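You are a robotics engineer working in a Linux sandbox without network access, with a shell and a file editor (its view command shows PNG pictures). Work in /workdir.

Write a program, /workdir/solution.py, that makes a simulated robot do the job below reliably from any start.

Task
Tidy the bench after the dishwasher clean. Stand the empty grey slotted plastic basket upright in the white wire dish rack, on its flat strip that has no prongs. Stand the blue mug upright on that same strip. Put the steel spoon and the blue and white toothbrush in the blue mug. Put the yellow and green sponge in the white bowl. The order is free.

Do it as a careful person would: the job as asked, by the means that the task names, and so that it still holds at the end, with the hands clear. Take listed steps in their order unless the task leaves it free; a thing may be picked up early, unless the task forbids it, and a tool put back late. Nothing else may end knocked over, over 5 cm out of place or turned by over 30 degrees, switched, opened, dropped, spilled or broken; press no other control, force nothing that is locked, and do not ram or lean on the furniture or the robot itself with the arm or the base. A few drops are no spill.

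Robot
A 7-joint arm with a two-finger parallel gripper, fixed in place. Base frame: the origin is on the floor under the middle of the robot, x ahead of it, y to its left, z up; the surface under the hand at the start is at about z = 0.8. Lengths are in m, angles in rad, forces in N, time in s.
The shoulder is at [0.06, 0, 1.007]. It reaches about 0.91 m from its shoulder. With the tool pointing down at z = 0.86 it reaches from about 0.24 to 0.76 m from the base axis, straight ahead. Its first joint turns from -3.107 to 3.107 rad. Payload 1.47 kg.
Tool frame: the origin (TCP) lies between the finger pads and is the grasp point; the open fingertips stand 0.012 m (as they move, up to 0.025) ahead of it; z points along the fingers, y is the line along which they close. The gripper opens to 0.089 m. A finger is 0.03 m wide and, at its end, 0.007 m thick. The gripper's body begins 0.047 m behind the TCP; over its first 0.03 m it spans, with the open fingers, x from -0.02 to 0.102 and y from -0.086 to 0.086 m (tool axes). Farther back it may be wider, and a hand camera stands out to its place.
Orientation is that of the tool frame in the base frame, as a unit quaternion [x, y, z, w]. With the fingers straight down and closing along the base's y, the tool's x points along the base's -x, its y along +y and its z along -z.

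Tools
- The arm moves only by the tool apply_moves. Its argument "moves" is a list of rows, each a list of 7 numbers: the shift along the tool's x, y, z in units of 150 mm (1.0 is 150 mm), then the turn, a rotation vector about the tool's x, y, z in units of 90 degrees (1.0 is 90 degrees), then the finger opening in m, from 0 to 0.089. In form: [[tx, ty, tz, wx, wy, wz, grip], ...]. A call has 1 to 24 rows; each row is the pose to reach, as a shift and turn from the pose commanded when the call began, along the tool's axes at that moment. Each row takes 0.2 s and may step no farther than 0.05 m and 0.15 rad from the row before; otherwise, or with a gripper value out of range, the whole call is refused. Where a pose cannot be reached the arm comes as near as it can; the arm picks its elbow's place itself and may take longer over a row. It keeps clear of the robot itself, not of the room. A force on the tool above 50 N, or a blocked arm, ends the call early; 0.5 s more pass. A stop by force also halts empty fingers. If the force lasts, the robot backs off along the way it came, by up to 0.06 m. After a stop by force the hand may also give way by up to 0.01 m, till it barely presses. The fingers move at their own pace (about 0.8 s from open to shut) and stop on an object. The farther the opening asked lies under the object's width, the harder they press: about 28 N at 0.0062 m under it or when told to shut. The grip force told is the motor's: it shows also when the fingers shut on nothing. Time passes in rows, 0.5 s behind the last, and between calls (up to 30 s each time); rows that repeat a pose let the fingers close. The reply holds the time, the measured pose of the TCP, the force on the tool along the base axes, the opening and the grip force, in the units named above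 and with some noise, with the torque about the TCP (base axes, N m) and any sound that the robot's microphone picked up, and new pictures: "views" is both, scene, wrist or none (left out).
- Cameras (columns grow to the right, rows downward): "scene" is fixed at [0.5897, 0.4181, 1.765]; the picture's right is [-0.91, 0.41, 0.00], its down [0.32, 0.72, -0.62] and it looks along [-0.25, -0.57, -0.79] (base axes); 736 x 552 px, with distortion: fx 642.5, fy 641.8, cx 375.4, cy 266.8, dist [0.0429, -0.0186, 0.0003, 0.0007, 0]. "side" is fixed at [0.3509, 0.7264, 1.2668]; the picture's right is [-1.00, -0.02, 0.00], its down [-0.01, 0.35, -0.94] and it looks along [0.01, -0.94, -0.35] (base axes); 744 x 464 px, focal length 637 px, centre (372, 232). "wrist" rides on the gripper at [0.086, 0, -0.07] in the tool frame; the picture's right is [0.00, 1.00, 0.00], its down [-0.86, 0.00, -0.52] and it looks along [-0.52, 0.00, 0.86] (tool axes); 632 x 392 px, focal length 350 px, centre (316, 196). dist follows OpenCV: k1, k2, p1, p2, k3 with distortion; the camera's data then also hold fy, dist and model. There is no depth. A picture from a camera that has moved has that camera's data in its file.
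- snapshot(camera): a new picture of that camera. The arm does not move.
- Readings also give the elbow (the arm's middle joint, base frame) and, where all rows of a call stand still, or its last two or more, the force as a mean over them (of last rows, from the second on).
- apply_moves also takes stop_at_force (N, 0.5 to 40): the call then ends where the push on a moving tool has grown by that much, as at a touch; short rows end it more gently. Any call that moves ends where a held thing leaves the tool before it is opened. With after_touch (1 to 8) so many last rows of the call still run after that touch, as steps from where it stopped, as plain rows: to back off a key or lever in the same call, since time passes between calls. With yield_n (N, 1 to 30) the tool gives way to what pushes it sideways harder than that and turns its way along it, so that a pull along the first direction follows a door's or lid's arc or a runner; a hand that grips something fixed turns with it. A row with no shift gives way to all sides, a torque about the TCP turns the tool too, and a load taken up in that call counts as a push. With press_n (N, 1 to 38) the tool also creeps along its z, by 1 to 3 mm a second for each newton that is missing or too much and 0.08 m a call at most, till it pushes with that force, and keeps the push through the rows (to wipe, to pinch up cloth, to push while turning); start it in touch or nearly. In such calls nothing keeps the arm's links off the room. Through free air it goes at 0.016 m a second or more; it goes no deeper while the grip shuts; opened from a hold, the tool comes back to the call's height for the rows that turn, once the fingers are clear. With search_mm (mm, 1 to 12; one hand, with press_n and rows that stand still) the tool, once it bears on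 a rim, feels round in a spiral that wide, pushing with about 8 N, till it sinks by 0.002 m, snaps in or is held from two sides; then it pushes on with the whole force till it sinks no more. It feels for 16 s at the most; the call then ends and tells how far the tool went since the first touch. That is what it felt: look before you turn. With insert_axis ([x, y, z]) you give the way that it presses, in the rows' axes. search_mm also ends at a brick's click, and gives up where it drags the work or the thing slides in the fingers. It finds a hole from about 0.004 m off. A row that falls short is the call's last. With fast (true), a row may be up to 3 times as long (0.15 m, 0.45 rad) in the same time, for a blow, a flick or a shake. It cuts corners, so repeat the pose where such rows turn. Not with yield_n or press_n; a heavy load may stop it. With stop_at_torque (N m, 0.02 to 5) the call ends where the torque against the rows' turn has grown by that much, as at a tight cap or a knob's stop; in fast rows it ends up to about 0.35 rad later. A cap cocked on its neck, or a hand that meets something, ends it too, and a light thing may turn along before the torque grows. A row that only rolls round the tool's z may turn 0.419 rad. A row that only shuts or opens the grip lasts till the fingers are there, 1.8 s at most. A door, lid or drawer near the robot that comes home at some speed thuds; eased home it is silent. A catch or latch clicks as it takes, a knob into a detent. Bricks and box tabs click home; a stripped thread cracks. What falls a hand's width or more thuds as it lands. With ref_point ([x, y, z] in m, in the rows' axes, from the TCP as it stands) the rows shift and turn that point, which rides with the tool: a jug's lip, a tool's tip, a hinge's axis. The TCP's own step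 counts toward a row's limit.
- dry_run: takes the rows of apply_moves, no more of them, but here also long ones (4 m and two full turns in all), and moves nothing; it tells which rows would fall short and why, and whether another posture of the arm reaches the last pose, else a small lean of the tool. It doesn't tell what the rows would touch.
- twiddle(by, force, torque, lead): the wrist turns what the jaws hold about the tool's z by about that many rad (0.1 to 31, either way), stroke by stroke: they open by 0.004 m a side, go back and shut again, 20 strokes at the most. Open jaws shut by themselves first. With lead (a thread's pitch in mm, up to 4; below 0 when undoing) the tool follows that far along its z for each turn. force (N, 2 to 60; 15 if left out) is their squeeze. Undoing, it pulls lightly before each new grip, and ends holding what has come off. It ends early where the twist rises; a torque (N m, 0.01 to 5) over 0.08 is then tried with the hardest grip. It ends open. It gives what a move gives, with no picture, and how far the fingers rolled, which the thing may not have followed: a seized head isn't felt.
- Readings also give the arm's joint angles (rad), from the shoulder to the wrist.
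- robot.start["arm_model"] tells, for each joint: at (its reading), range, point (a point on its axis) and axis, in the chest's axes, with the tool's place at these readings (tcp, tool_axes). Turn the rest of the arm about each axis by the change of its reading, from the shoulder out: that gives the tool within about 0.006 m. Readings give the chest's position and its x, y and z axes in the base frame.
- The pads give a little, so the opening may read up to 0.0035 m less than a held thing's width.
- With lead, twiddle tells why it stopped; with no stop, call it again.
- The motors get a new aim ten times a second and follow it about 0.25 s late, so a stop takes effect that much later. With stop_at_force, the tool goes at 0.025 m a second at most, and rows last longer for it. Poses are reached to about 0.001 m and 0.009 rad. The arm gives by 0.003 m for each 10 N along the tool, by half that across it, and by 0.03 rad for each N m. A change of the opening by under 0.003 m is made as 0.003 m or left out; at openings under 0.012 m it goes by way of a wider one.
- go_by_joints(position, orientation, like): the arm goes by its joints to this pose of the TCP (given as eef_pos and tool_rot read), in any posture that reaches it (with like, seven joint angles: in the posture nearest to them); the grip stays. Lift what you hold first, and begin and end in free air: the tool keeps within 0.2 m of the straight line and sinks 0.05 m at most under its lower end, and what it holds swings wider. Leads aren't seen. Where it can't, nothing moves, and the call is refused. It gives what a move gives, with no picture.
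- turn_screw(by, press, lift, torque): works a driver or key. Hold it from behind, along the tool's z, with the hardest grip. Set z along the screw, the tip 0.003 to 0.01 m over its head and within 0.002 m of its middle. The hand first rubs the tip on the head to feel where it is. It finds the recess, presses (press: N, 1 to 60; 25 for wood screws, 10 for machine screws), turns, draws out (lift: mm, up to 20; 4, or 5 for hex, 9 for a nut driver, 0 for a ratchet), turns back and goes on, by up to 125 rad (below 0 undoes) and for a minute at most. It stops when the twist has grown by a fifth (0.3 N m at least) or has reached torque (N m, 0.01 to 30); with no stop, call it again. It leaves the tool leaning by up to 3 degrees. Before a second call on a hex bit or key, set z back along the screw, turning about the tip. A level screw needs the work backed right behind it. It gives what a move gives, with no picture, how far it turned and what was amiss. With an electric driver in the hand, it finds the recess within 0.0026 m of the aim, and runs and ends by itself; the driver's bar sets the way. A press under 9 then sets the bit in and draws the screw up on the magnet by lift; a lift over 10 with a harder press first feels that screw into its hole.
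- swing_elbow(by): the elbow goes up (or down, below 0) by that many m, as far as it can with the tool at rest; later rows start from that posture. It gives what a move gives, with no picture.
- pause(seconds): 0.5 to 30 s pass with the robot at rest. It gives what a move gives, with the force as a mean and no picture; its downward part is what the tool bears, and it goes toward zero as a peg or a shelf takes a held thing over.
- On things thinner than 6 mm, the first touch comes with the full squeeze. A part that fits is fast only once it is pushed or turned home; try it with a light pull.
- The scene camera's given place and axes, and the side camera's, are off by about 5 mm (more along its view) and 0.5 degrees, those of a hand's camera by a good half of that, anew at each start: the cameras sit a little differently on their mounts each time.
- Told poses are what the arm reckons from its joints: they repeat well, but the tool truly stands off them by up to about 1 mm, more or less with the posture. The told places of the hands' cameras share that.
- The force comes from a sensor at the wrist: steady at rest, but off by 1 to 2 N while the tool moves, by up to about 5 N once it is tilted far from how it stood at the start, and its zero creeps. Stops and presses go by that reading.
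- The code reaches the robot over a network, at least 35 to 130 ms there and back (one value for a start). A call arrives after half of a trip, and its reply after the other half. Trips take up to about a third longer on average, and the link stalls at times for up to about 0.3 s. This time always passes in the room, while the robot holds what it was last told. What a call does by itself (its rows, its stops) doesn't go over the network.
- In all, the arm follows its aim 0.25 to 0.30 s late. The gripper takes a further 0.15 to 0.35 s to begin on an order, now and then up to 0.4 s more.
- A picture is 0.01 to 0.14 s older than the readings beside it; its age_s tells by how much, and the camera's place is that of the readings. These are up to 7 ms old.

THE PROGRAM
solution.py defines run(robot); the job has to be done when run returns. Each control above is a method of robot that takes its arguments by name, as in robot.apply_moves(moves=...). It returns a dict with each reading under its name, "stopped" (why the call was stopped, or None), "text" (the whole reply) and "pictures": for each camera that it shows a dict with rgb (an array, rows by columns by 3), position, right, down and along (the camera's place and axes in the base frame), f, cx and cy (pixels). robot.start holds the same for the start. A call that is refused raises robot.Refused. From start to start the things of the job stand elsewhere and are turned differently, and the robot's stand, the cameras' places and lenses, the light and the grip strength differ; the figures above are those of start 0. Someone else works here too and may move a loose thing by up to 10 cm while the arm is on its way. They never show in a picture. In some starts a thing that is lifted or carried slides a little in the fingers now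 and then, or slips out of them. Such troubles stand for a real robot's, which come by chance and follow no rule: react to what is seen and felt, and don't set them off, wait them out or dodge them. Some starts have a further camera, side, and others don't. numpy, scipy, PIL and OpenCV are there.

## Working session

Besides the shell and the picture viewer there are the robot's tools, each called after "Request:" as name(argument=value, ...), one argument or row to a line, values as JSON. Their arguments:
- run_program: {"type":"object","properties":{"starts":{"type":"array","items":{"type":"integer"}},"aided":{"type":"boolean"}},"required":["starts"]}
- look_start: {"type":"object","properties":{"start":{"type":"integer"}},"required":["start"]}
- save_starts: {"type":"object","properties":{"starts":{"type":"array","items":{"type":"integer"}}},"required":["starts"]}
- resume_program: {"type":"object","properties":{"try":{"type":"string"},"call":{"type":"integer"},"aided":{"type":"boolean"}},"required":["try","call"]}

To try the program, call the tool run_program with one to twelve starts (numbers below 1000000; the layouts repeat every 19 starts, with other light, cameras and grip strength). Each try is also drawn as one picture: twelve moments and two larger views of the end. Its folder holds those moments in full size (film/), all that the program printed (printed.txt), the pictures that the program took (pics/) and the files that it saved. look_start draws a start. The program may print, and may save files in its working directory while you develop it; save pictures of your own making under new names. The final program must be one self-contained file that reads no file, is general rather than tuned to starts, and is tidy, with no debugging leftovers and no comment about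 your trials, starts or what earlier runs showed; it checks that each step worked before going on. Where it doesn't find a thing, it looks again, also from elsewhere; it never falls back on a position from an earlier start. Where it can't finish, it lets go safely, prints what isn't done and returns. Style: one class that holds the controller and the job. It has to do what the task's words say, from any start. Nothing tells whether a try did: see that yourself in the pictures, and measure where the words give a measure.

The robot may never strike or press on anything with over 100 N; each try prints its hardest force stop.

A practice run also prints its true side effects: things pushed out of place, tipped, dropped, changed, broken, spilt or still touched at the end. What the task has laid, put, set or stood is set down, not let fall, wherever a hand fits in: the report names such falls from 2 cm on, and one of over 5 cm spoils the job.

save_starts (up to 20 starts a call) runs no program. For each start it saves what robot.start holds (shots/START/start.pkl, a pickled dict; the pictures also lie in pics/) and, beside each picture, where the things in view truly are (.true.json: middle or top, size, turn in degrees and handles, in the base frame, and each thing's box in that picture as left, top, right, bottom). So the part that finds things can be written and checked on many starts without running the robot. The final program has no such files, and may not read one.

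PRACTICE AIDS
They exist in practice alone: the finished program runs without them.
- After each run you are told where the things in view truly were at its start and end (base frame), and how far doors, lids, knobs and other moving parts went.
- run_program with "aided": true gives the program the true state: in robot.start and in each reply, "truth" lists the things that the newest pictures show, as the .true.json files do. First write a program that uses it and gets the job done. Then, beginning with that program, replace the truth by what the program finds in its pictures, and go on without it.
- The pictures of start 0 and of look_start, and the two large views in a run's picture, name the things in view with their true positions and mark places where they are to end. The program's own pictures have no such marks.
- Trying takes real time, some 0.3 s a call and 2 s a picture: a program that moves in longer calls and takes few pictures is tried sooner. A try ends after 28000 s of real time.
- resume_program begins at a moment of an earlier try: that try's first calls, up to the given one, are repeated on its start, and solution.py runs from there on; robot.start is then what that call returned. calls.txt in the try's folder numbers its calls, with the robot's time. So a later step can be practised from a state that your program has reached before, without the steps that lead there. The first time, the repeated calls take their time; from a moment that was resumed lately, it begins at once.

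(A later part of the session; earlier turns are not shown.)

View /workdir/tmp/a.jpg

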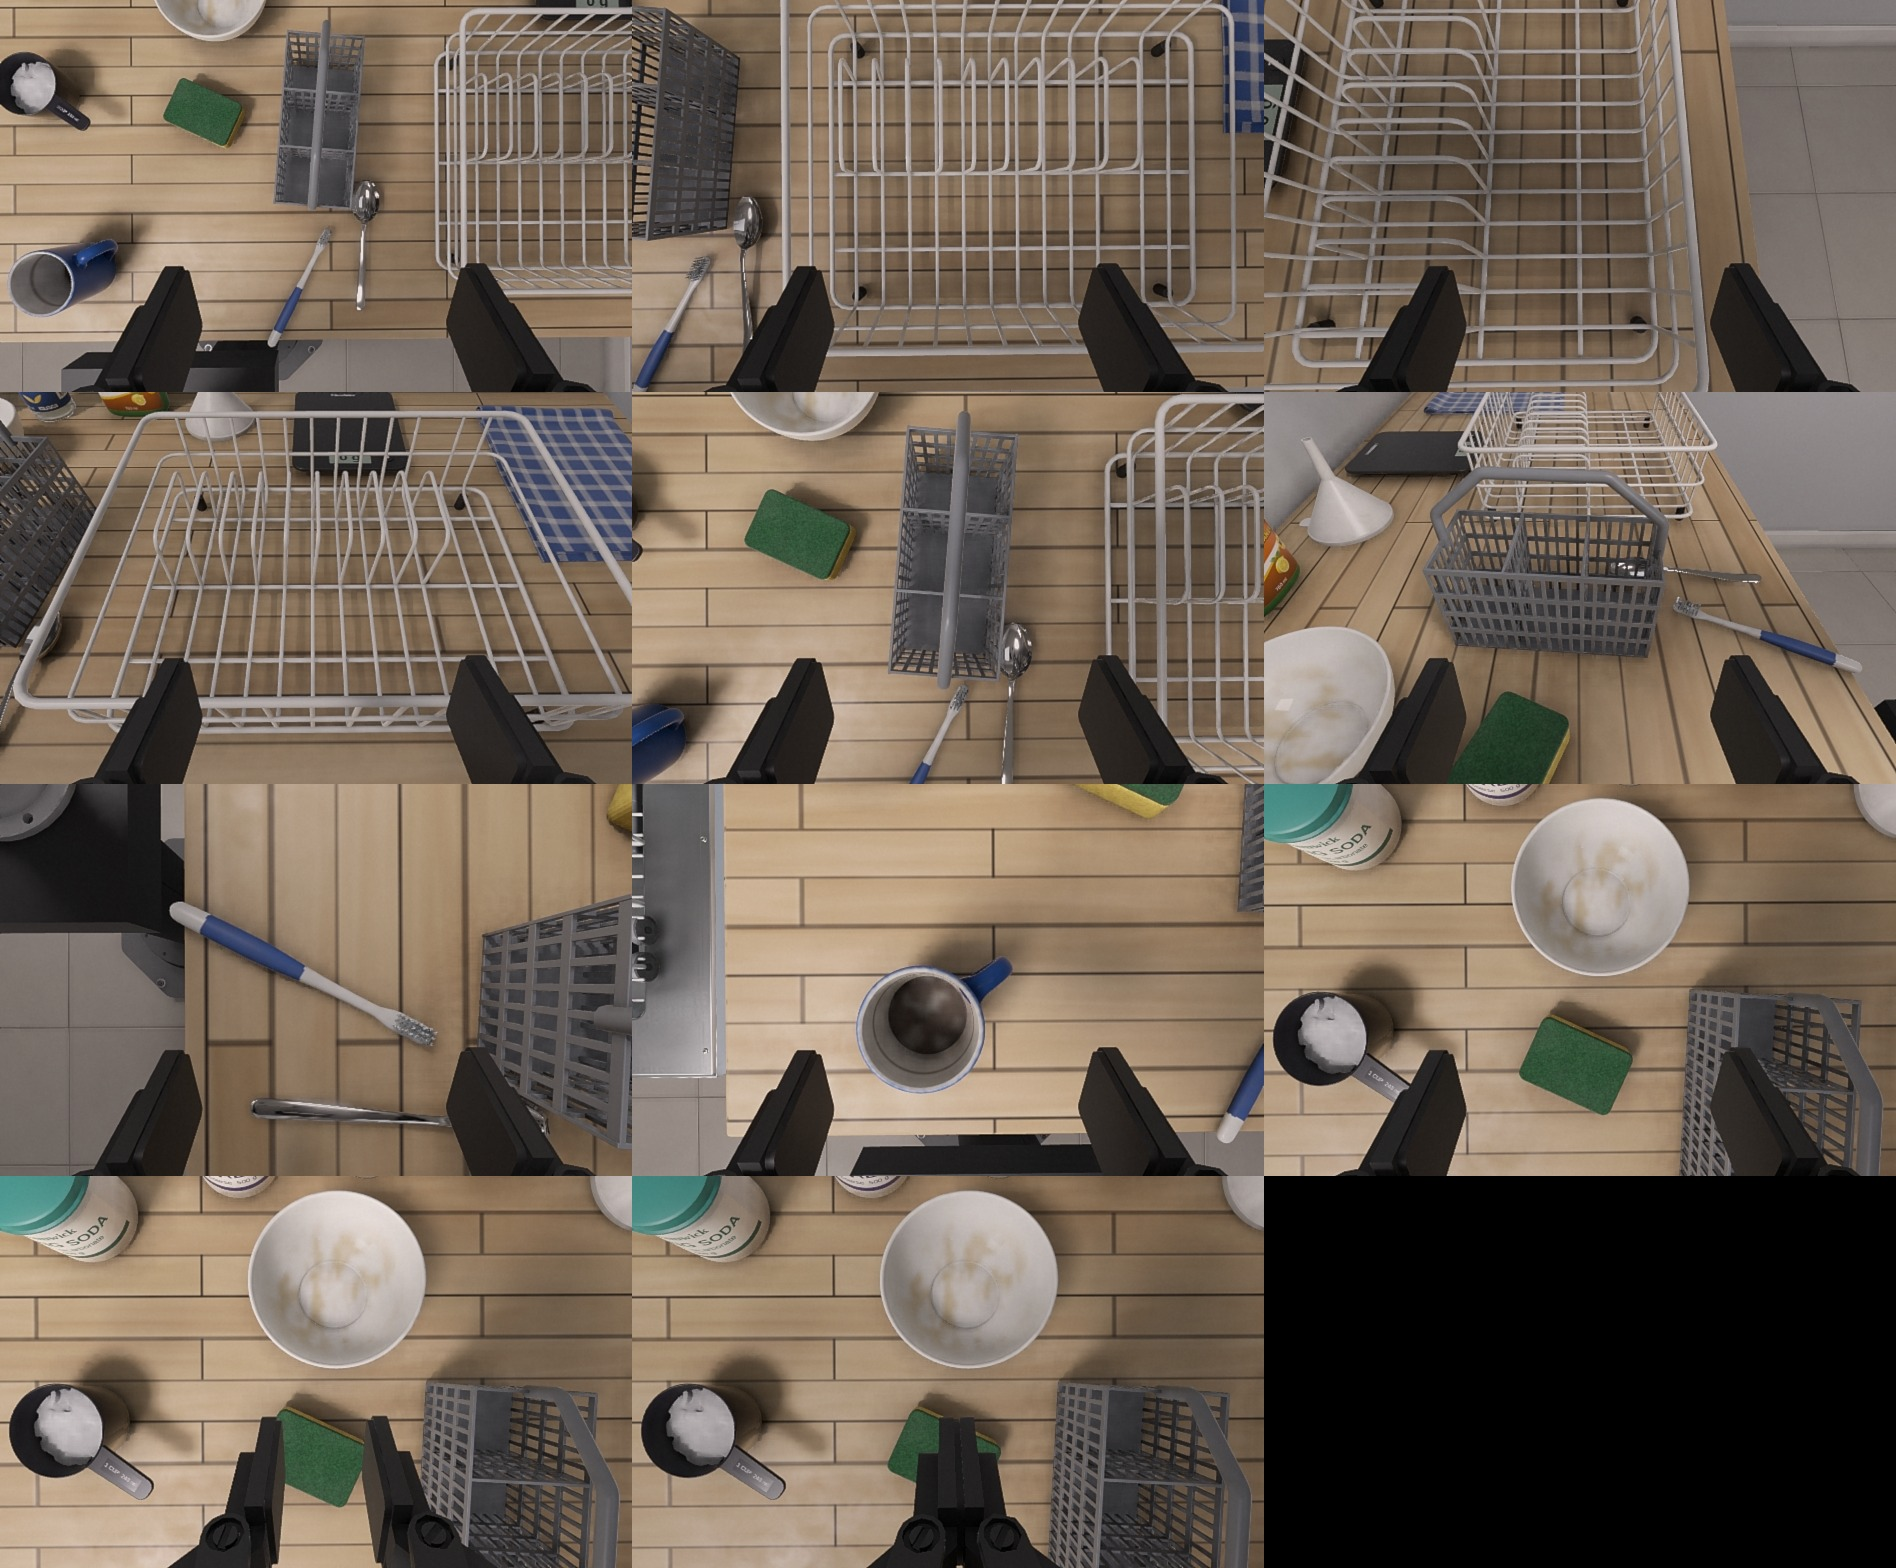

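```bash
cd /workdir; cat > tmp/dev.py <<'E'
import pickle,cv2,numpy as np,json,glob,os
class Cam:
    def __init__(s,p):
        s.rgb=p['rgb']; s.o=np.array(p['position'],float); s.R=np.array([p['right'],p['down'],p['along']],float)
        s.f=np.array([p['f'],p.get('fy',p['f'])]); s.c=np.array([p['cx'],p['cy']]); s.d=p.get('dist')
    def proj(s,P):
        q=(np.asarray(P,float)-s.o)@s.R.T; n=q[...,:2]/q[...,2:]
        if s.d is not None:
            r2=(n**2).sum(-1,keepdims=True); n=n*(1+s.d[0]*r2+s.d[1]*r2**2)
        return n*s.f+s.c
    def ray(s,uv):
        n=(np.asarray(uv,float)-s.c)/s.f
        if s.d is not None:
            m=n
            for i in range(5):
                r2=(m**2).sum(-1,keepdims=True); m=n/(1+s.d[0]*r2+s.d[1]*r2**2)
            n=m
        return np.concatenate([n,np.ones_like(n[...,:1])],-1)@s.R
    def plane(s,uv,z):
        d=s.ray(uv); return s.o+d*((z-s.o[2])/d[...,2:])
def warp(c,origin,eu,ev,nu,nv,step):
    u,v=np.meshgrid(np.arange(-nu,nu+1)*step,np.arange(-nv,nv+1)*step)
    P=np.array(origin)+u[...,None]*np.array(eu)+v[...,None]*np.array(ev)
    m=c.proj(P).astype(np.float32)-.5
    im=cv2.remap(c.rgb[:,:,::-1].copy(),m[...,0],m[...,1],cv2.INTER_CUBIC)
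    k=int(round(0.02/step))
    for i in range(-nu//k,nu//k+1):
        cv2.line(im,(nu+i*k,0),(nu+i*k,8),(0,0,255)); cv2.putText(im,str(i*20),(nu+i*k-8,18),0,.3,(0,255,255))
    for i in range(-nv//k,nv//k+1):
        cv2.line(im,(0,nv+i*k),(8,nv+i*k),(0,0,255)); cv2.putText(im,str(i*20),(10,nv+i*k+3),0,.3,(0,255,255))
    return im
def loadpic(path):
    p=json.load(open(path.replace('.png','.json'))); p['rgb']=cv2.imread(path)[:,:,::-1].copy(); return p
def tri(cams,uvs):
    A=np.zeros((3,3));b=np.zeros(3)
    for c,uv in zip(cams,uvs):
        d=c.ray(uv);d/=np.linalg.norm(d);M=np.eye(3)-np.outer(d,d);A+=M;b+=M@c.o
    return np.linalg.solve(A,b)
E
python3 - <<'E'
import sys; sys.path.insert(0,'tmp')
from dev import *
S=dict(pickle.load(open('runs/002_start0/shots.pkl','rb')))
C={n:Cam(s['pictures']['wrist']) for n,s in S.items()}
a=warp(C['rack'],[.49,-.57,.822],[0,-1,0],[-1,0,0],400,320,.0005)
y=np.radians(-95); ex=np.array([np.cos(y),np.sin(y),0]); ey=np.array([-np.sin(y),np.cos(y),0])
b=warp(C['basket side'],[.529,-.202,.9],-ey,[0,0,-1],260,200,.0005)
c=warp(C['basket'],[.529,-.202,.92],-ey,ex,260,119,.0005)
b=np.vstack([b,c]); b=cv2.copyMakeBorder(b,0,a.shape[0]-b.shape[0],0,0,0)
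cv2.imwrite('tmp/a.jpg',np.hstack([a,b]),[1,92])
E
```

```text
(no output)
```

View /workdir/tmp/a.jpg

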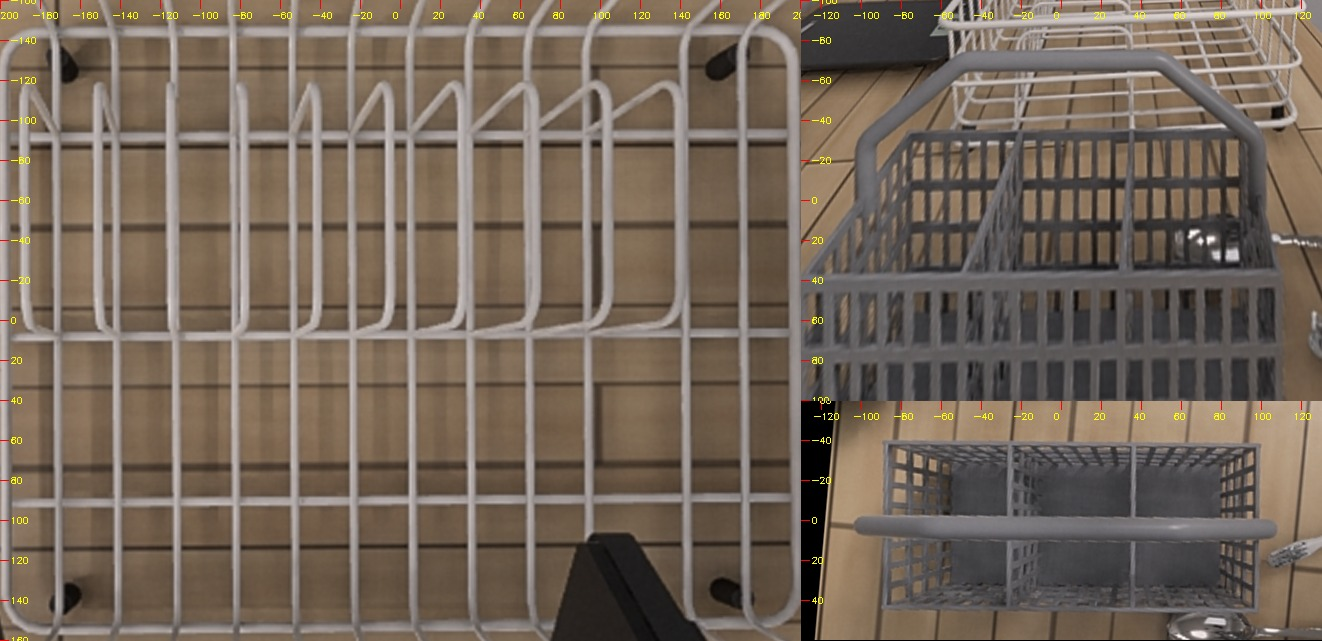

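```bash
cd /workdir; python3 - <<'E'
import sys; sys.path.insert(0,'tmp')
from dev import *
from scipy.spatial.transform import Rotation as Rot
def st(s): return pickle.load(open(f'shots/{s}/start.pkl','rb'))
def benchcam(s,cam='scene'):
    c=Cam(st(s)['pictures'][cam])
    T={t['name']:t for f in glob.glob(f'shots/{s}/pics/*.true.json') for t in json.load(open(f))['things']}
    b=T['cutlery basket']; R=Rot.from_euler('z',-95-b['yaw'],degrees=True).as_matrix()
    c.o=R@(c.o-np.array(b['centre']))+np.array([.529,-.202,.891]); c.R=c.R@R.T
    return c
print('shelf corner',tri([benchcam(1),benchcam(3),benchcam(4),benchcam(7)],[(107,51),(147,140),(137,105),(68,252)]))
for s,uv in [(0,(683,398)),(1,(637,512)),(3,(641,344)),(7,(618,355)),(15,(651,186))]:
    print('pole',s,Cam(st(s)['pictures']['scene']).plane(uv,.75))
S=dict(pickle.load(open('runs/002_start0/shots.pkl','rb')))
C={n:Cam(s['pictures']['wrist']) for n,s in S.items()}
def ax(d): y=np.radians(d); return np.array([np.cos(y),np.sin(y),0]),np.array([np.sin(y),-np.cos(y),0])
ims=[warp(C['utensils'],[.309,-.174,.808],*ax(-27),420,80,.00025),
 warp(C['top'],[.369,-.266,.808],*ax(-4),420,100,.00025),
 warp(C['rack'],[.369,-.266,.808],*ax(-4),420,100,.00025),
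 warp(C['basket side'],[.369,-.266,.808],ax(-4)[0],[0,0,-1],420,80,.00025)]
# gripper from the side
d=st(10); c=Cam(d['pictures']['scene'])
g=warp(c,np.array(d['eef_pos'])+[0,0,.08],[-1,0,0],[0,0,-1],260,260,.0005)
d=st(0); c=Cam(d['pictures']['side'])
a=np.vstack(ims); g=cv2.copyMakeBorder(g,0,a.shape[0]-g.shape[0],0,0,0)
cv2.imwrite('tmp/a.jpg',np.hstack([a,g]),[1,92])
E
```

```text
shelf corner [ 0.71079974 -0.04939588  1.37089279]
pole 0 [-0.10083855  0.16438091  0.75      ]
pole 1 [-0.10617289  0.17994589  0.75      ]
pole 3 [-0.10225593  0.18238737  0.75      ]
pole 7 [-0.11198511  0.17463839  0.75      ]
pole 15 [-0.09627502  0.18712492  0.75      ]
```

View /workdir/tmp/a.jpg

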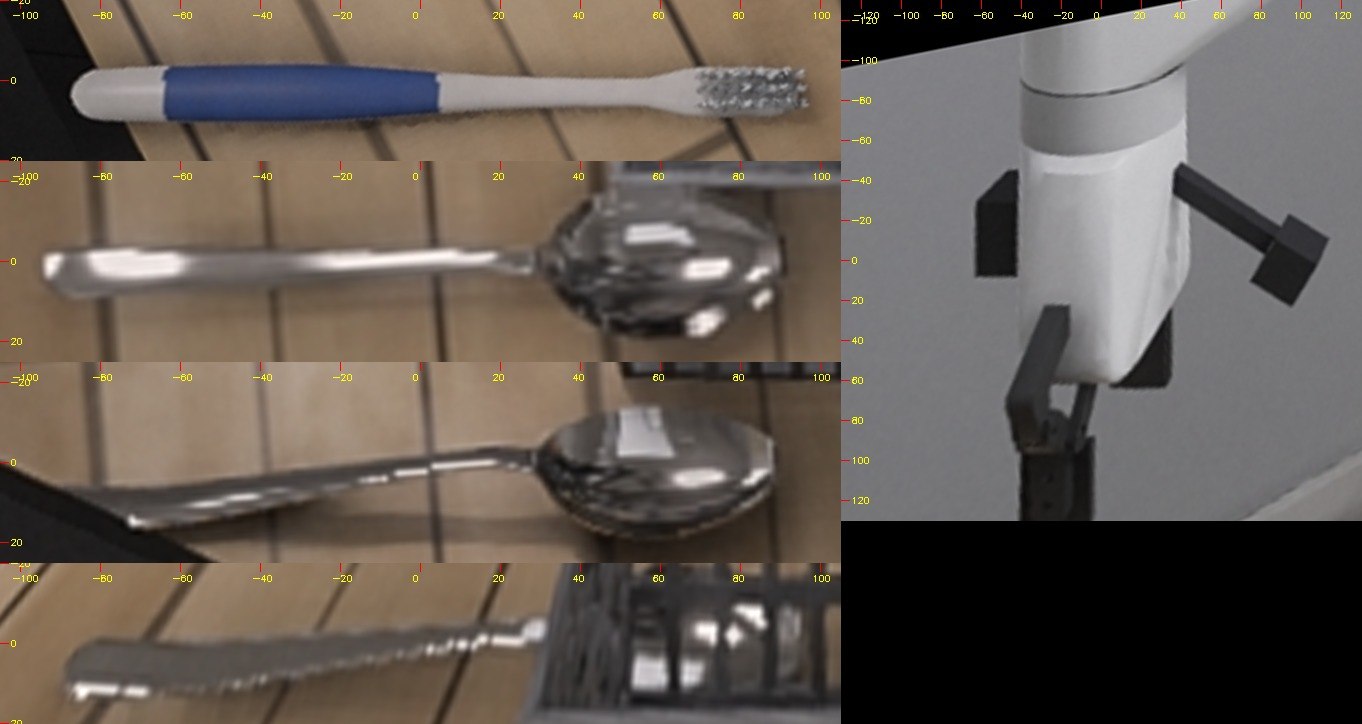

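```bash
cd /workdir; cat > solution.py <<'E'
import numpy as np, pickle
from scipy.spatial.transform import Rotation as Rot
SH=np.array([.06,0,1.007])
def wrap(a): return (a+np.pi)%(2*np.pi)-np.pi
def axes(p): return Rot.from_euler('ZYX',[p[3],-p[4],p[5]+np.pi]).as_matrix()
def pose_of(r):
    y,p,ro=Rot.from_quat(r['tool_rot']).as_euler('ZYX'); return np.array([*r['eef_pos'],y,-p,wrap(ro-np.pi)])
def polar(p):
    a=np.arctan2(p[1],p[0]-.06); return np.array([a,np.hypot(p[0]-.06,p[1]),p[2],wrap(p[3]-a),p[4],p[5]])
def unpolar(c): return np.array([.06+c[1]*np.cos(c[0]),c[1]*np.sin(c[0]),c[2],c[3]+c[0],c[4],c[5]])
def run(robot):
    st={'r':robot.start}
    def rows(P,g):
        p0=pose_of(st['r']); R0=axes(p0)
        return [[*(R0.T@(p[:3]-p0[:3])/.15),*(Rot.from_matrix(R0.T@axes(p)).as_rotvec()/(np.pi/2)),g] for p in P]
    def go(az,rad,z,yr,pi,ro=0):
        c1=np.array([np.radians(az),rad,z,*np.radians([yr,pi,ro])]); c0=polar(pose_of(st['r']))
        a,b=unpolar(c0),unpolar(c1)
        n=int(max(np.linalg.norm(a[:3]-b[:3])*1.3/.04,np.linalg.norm(a[3:]-b[3:])/.11))+1
        P=[unpolar(c0+(c1-c0)*(i+1)/n) for i in range(n)]
        for i in range(0,n,24):
            d=robot.dry_run(moves=rows(P[i:i+24],.05))
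            if 'every row' not in d['text']: print('DRY',d['text'], [k for k in d if k!='truth'])
            t0=st['r']['time']
            r=st['r']=robot.apply_moves(moves=rows(P[i:i+24],.05))
            if r['stopped']: print('STOP',r['stopped'])
        print((az,rad,z,yr,pi,ro),n,round(r['time']-t0,1),'q',np.round(r['joint angles'],2).tolist(),'err',np.round((pose_of(r)-b)[:3]*1000,1).tolist(),round(np.degrees(Rot.from_matrix(axes(pose_of(r)).T@axes(b)).magnitude()),1),r['wrist_force'])
    go(-30,.42,1.15,0,0)
    go(-30,.45,1.15,0,31)
    go(-60,.6,1.15,0,31)
    go(-60,.75,1.15,-30,35)
    go(-50,.55,1.1,-40,0)
    go(-50,.55,1.1,-40,70)
    go(-50,.55,1.1,0,70)
    go(-50,.55,1.1,0,0)
    go(-50,.55,1.1,0,70)
    go(-50,.55,1.1,40,70)
    go(-30,.4,1.1,40,0)
    go(-30,.4,1.1,170,0)
    go(-30,.25,1.1,170,0)
    go(-30,.25,1.1,-170,0)
    go(-10,.4,1.1,-60,0)
    go(-10,.4,1.1,-60,70)
    go(-10,.4,1.1,0,0)
    go(-10,.8,1.15,0,20)
    go(-10,.4,1.1,0,0)
    r=robot.swing_elbow(by=.2); print(r['text'])
E
```

```text
(no output)
```

Request:
run_program(
  starts=[0],
)

```text
start 0: the program crashed; ended at 52 s after 32 calls; force stops 0; side effects: none; picture: runs/003_start0/film.png
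truly, at the start (base frame, m): cutlery basket middle [0.529, -0.202, 0.891], turned -95.0 degrees; drainer top [0.407, -0.57, 0.824], turned -90.0 degrees; used mug middle [0.349, 0.114, 0.847], turned -55.0 degrees; spoon middle [0.369, -0.266, 0.809], turned -4.0 degrees; toothbrush middle [0.309, -0.174, 0.808], turned -27.0 degrees; sponge middle [0.558, -0.043, 0.816]; used cereal bowl middle [0.718, -0.065, 0.834], turned 175.0 degrees
truly, at the end (base frame, m): cutlery basket middle [0.529, -0.202, 0.891], turned -95.0 degrees; drainer top [0.407, -0.57, 0.824], turned -90.0 degrees; used mug middle [0.349, 0.114, 0.847], turned -55.0 degrees; spoon middle [0.369, -0.266, 0.809], turned -4.0 degrees; toothbrush middle [0.309, -0.174, 0.808], turned -27.0 degrees; sponge middle [0.558, -0.043, 0.816]; used cereal bowl middle [0.718, -0.065, 0.834], turned 175.0 degrees
truly, parts that move: spray bottle trigger turns from 0 (shut) to 20 (open) degrees: -0 at the start, -0 to -0 on the way, -0 at the end; kitchen scale tare button slides from 0 (shut) to 2 (open) mm: -0 at the start, -0 to -0 on the way, -0 at the end; left bench drawer slides from 0 (shut) to 420 (open) mm: 0 at the start, 0 to 0 on the way, 0 at the end
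5, 1.15, -30, 35, 0) 5 2.5 q [-0.83, 0.78, -0.34, 0.63, -0.08, 1.23, 0.56] err [-0.8, -0.5, 2.1] 0.3 [0.1, -0.7, -0.4]
(-50, 0.55, 1.1, -40, 0, 0) 8 3.2 q [-0.67, 0.29, -0.26, 1.31, 0.08, 1.55, 0.65] err [0.6, -0.7, -1.8] 0.3 [-0.3, -0.1, 0.0]
(-50, 0.55, 1.1, -40, 70, 0) 12 3.2 q [-0.53, -0.15, -0.07, 2.22, -1.53, 0.9, 1.94] err [0.5, 0.3, 0.3] 0.4 [-0.2, -1.5, -0.4]
(-50, 0.55, 1.1, 0, 70, 0) 7 2.3 q [-0.36, -0.23, -0.56, 2.15, -2.73, 0.03, 2.61] err [-1.1, -0.5, 0.3] 0.2 [0.3, -0.8, -0.2]
(-50, 0.55, 1.1, 0, 0, 0) 12 4.1 q [-0.12, 0.44, -1.05, 1.3, 0.38, 1.61, -0.24] err [2.1, 0.9, -0.2] 0.3 [-0.2, -0.2, 0.1]
(-50, 0.55, 1.1, 0, 70, 0) 12 4.1 q [-1.48, -0.21, 0.49, 2.54, -0.33, -0.46, 0.35] err [-1.2, -0.9, -0.2] 0.4 [0.3, -1.3, -0.3]
(-50, 0.55, 1.1, 40, 70, 0) 7 2.2 q [-1.37, 0.26, 0.03, 1.89, -1.67, -1.05, 1.08] err [-0.3, 0.0, 0.5] 0.4 [0.3, -0.3, 0.5]
(-30, 0.4, 1.1, 40, 0, 0) 12 3.3 q [-0.38, 0.29, -0.2, 1.29, -3.08, -1.56, 2.39] err [0.7, -0.1, 0.7] 0.2 [-0.2, 0.2, -0.2]
(-30, 0.4, 1.1, 170, 0, 0) 21 5.0 q [-0.37, 0.29, -0.22, 1.3, -3.08, -1.56, 0.12] err [-0.2, -0.1, -0.3] 0.3 [0.0, 0.0, -0.3]
(-30, 0.25, 1.1, 170, 0, 0) 5 2.1 q [1.41, 0.47, -2.35, 1.95, -2.82, -1.54, -0.32] err [-0.3, 1.3, 0.8] 0.3 [-0.3, -0.1, 0.0]
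DRY would fall short: row 11, 12, 13, 14, 15, 16, 17, 18, 19, 20, 21, 22, 23, 24 (row 11: joint 6, 7 at its end (1 is at the shoulder); short by 0.002 m and 0.122 rad; another posture of the arm reaches the last pose) ['stopped', 'text', 'would fall short', 'pictures']
DRY would fall short: row 1, 2, 3, 4, 5, 6 (row 1: joint 6, 7 at its end (1 is at the shoulder); short by 0.004 m and 1.641 rad; another posture of the arm reaches the last pose) ['stopped', 'text', 'would fall short', 'pictures']
Traceback (most recent call last):
  File "solution.py", line 41, in run
    go(-30,.25,1.1,-170,0)
    ~~^^^^^^^^^^^^^^^^^^^^
  File "solution.py", line 25, in go
    r=st['r']=robot.apply_moves(moves=rows(P[i:i+24],.05))
              ~~~~~~~~~~~~~~~~~^^^^^^^^^^^^^^^^^^^^^^^^^^^
Refused: row 1 steps farther than a row can; nothing moved
```

```bash
cd /workdir; head -4 runs/003_start0/printed.txt; cat > tmp/kin.py <<'E'
import numpy as np, pickle
from scipy.spatial.transform import Rotation as Rot
def wrap(a): return (a+np.pi)%(2*np.pi)-np.pi
def axes(p): return Rot.from_euler('ZYX',[p[3],-p[4],p[5]+np.pi]).as_matrix()
def pose_of(r):
    y,p,ro=Rot.from_quat(r['tool_rot']).as_euler('ZYX'); return np.array([*r['eef_pos'],y,-p,wrap(ro-np.pi)])
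def polar(p):
    a=np.arctan2(p[1],p[0]-.06); return np.array([a,np.hypot(p[0]-.06,p[1]),p[2],wrap(p[3]-a),p[4],p[5]])
def unpolar(c): return np.array([.06+c[1]*np.cos(c[0]),c[1]*np.sin(c[0]),c[2],c[3]+c[0],c[4],c[5]])
d=pickle.load(open('/workdir/shots/0/start.pkl','rb')); M=d['arm_model']
PT=np.array(M['point'])+d['chest position']; AX=np.array(M['axis']); TCP=np.array(M['tcp'])+d['chest position']; TA=np.array(M['tool_axes']).T
def fk(q):
    Rs=Rot.from_rotvec(AX*(q-M['at'])[:,None]).as_matrix()
    R=np.eye(3);t=np.zeros(3);pts=[];ax=[]
    for i in range(7):
        pts.append(R@PT[i]+t);ax.append(R@AX[i])
        t=t+R@(PT[i]-Rs[i]@PT[i]);R=R@Rs[i]
    return R@TCP+t,R@TA,np.array(pts),np.array(ax)
def ik(q,p,W=np.ones(7),it=6):
    Rt=axes(p)
    for _ in range(it):
        t,R,pts,ax=fk(q)
        e=np.r_[p[:3]-t,Rot.from_matrix(Rt@R.T).as_rotvec()]
        J=np.vstack([np.cross(ax,t-pts).T,ax.T])
        q=q+W*(J.T@np.linalg.solve((J*W)@J.T+1e-4*np.eye(6),e))
    return q,np.linalg.norm(e)
if __name__=='__main__':
    import re,ast
    q=np.array(d['joint angles']);p=pose_of(d)
    for l in open('/workdir/runs/003_start0/printed.txt'):
        m=re.match(r'(\(.*?\)) (\d+) \S+ q (\[.*?\])',l)
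        if not m: continue
        g=ast.literal_eval(m[1]);n=int(m[2]);qq=np.array(ast.literal_eval(m[3]))
        c1=np.array([np.radians(g[0]),g[1],g[2],*np.radians(g[3:])]);c0=polar(p)
        for i in range(n): q,e=ik(q,unpolar(c0+(c1-c0)*(i+1)/n))
        print(g,q.round(2),(qq-q).round(2)); q=qq;p=unpolar(c1)
E
python3 tmp/kin.py
```

```text
(-30, 0.42, 1.15, 0, 0, 0) 24 5.6 q [-0.54, -0.16, 0.01, 1.68, 0.0, 1.62, -0.0] err [-0.0, 0.2, -0.2] 0.4 [0.0, -0.4, 0.3]
(-30, 0.45, 1.15, 0, 31, 0) 5 1.7 q [-0.56, -0.5, 0.03, 2.2, 0.03, 0.89, -0.02] err [-0.3, -0.1, 0.1] 0.4 [0.3, -0.4, 0.0]
(-60, 0.6, 1.15, 0, 31, 0) 11 3.9 q [-0.8, 0.02, -0.25, 1.71, 0.0, 0.87, -0.0] err [1.6, 0.3, -0.5] 0.2 [0.0, -0.6, -0.4]
(-60, 0.75, 1.15, -30, 35, 0) 5 2.5 q [-0.83, 0.78, -0.34, 0.63, -0.08, 1.23, 0.56] err [-0.8, -0.5, 2.1] 0.3 [0.1, -0.7, -0.4]
(-30, 0.42, 1.15, 0, 0, 0) [-0.57 -0.16  0.04  1.69  0.01  1.61 -0.01] [ 0.03  0.   -0.03 -0.01 -0.01  0.01  0.01]
(-30, 0.45, 1.15, 0, 31, 0) [-0.54 -0.49  0.01  2.19  0.01  0.9  -0.01] [-0.02 -0.01  0.02  0.01  0.02 -0.01 -0.01]
(-60, 0.6, 1.15, 0, 31, 0) [-0.82  0.02 -0.23  1.71  0.01  0.87 -0.  ] [ 0.02  0.   -0.02 -0.   -0.01 -0.    0.  ]
(-60, 0.75, 1.15, -30, 35, 0) [-0.83  0.77 -0.32  0.65 -0.1   1.22  0.58] [-0.    0.01 -0.02 -0.02  0.02  0.01 -0.02]
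(-50, 0.55, 1.1, -40, 0, 0) [-0.67  0.28 -0.26  1.31  0.07  1.56  0.65] [ 0.    0.01 -0.    0.    0.01 -0.01 -0.  ]
(-50, 0.55, 1.1, -40, 70, 0) [-0.54 -0.15 -0.07  2.22 -1.52  0.89  1.94] [ 0.01  0.   -0.    0.   -0.01  0.01  0.  ]
(-50, 0.55, 1.1, 0, 70, 0) [-0.34 -0.23 -0.58  2.15 -2.72  0.04  2.6 ] [-0.02  0.    0.02 -0.   -0.01 -0.01  0.01]
(-50, 0.55, 1.1, 0, 0, 0) [-1.12  1.09  1.9   0.53 -4.65 -2.12  3.54] [ 1.   -0.65 -2.95  0.77  5.03  3.73 -3.78]
(-50, 0.55, 1.1, 0, 70, 0) [-0.13 -0.28 -0.79  2.18 -2.54  0.08  2.34] [-1.35  0.07  1.28  0.36  2.21 -0.54 -1.99]
(-50, 0.55, 1.1, 40, 70, 0) [-1.34  0.27 -0.01  1.89 -1.66 -1.06  1.08] [-0.03 -0.01  0.04  0.   -0.01  0.01 -0.  ]
(-30, 0.4, 1.1, 40, 0, 0) [-0.63  0.29  0.15  1.3  -3.18 -1.56  2.48] [ 0.25  0.   -0.35 -0.01  0.1  -0.   -0.09]
(-30, 0.4, 1.1, 170, 0, 0) [-0.62  0.29  0.13  1.3  -3.18 -1.56  0.21] [ 0.25  0.   -0.35  0.    0.1  -0.   -0.09]
(-30, 0.25, 1.1, 170, 0, 0) [-0.3  -0.26 -0.17  1.92 -3.19 -1.47  0.24] [ 1.71  0.73 -2.18  0.03  0.37 -0.07 -0.56]
```

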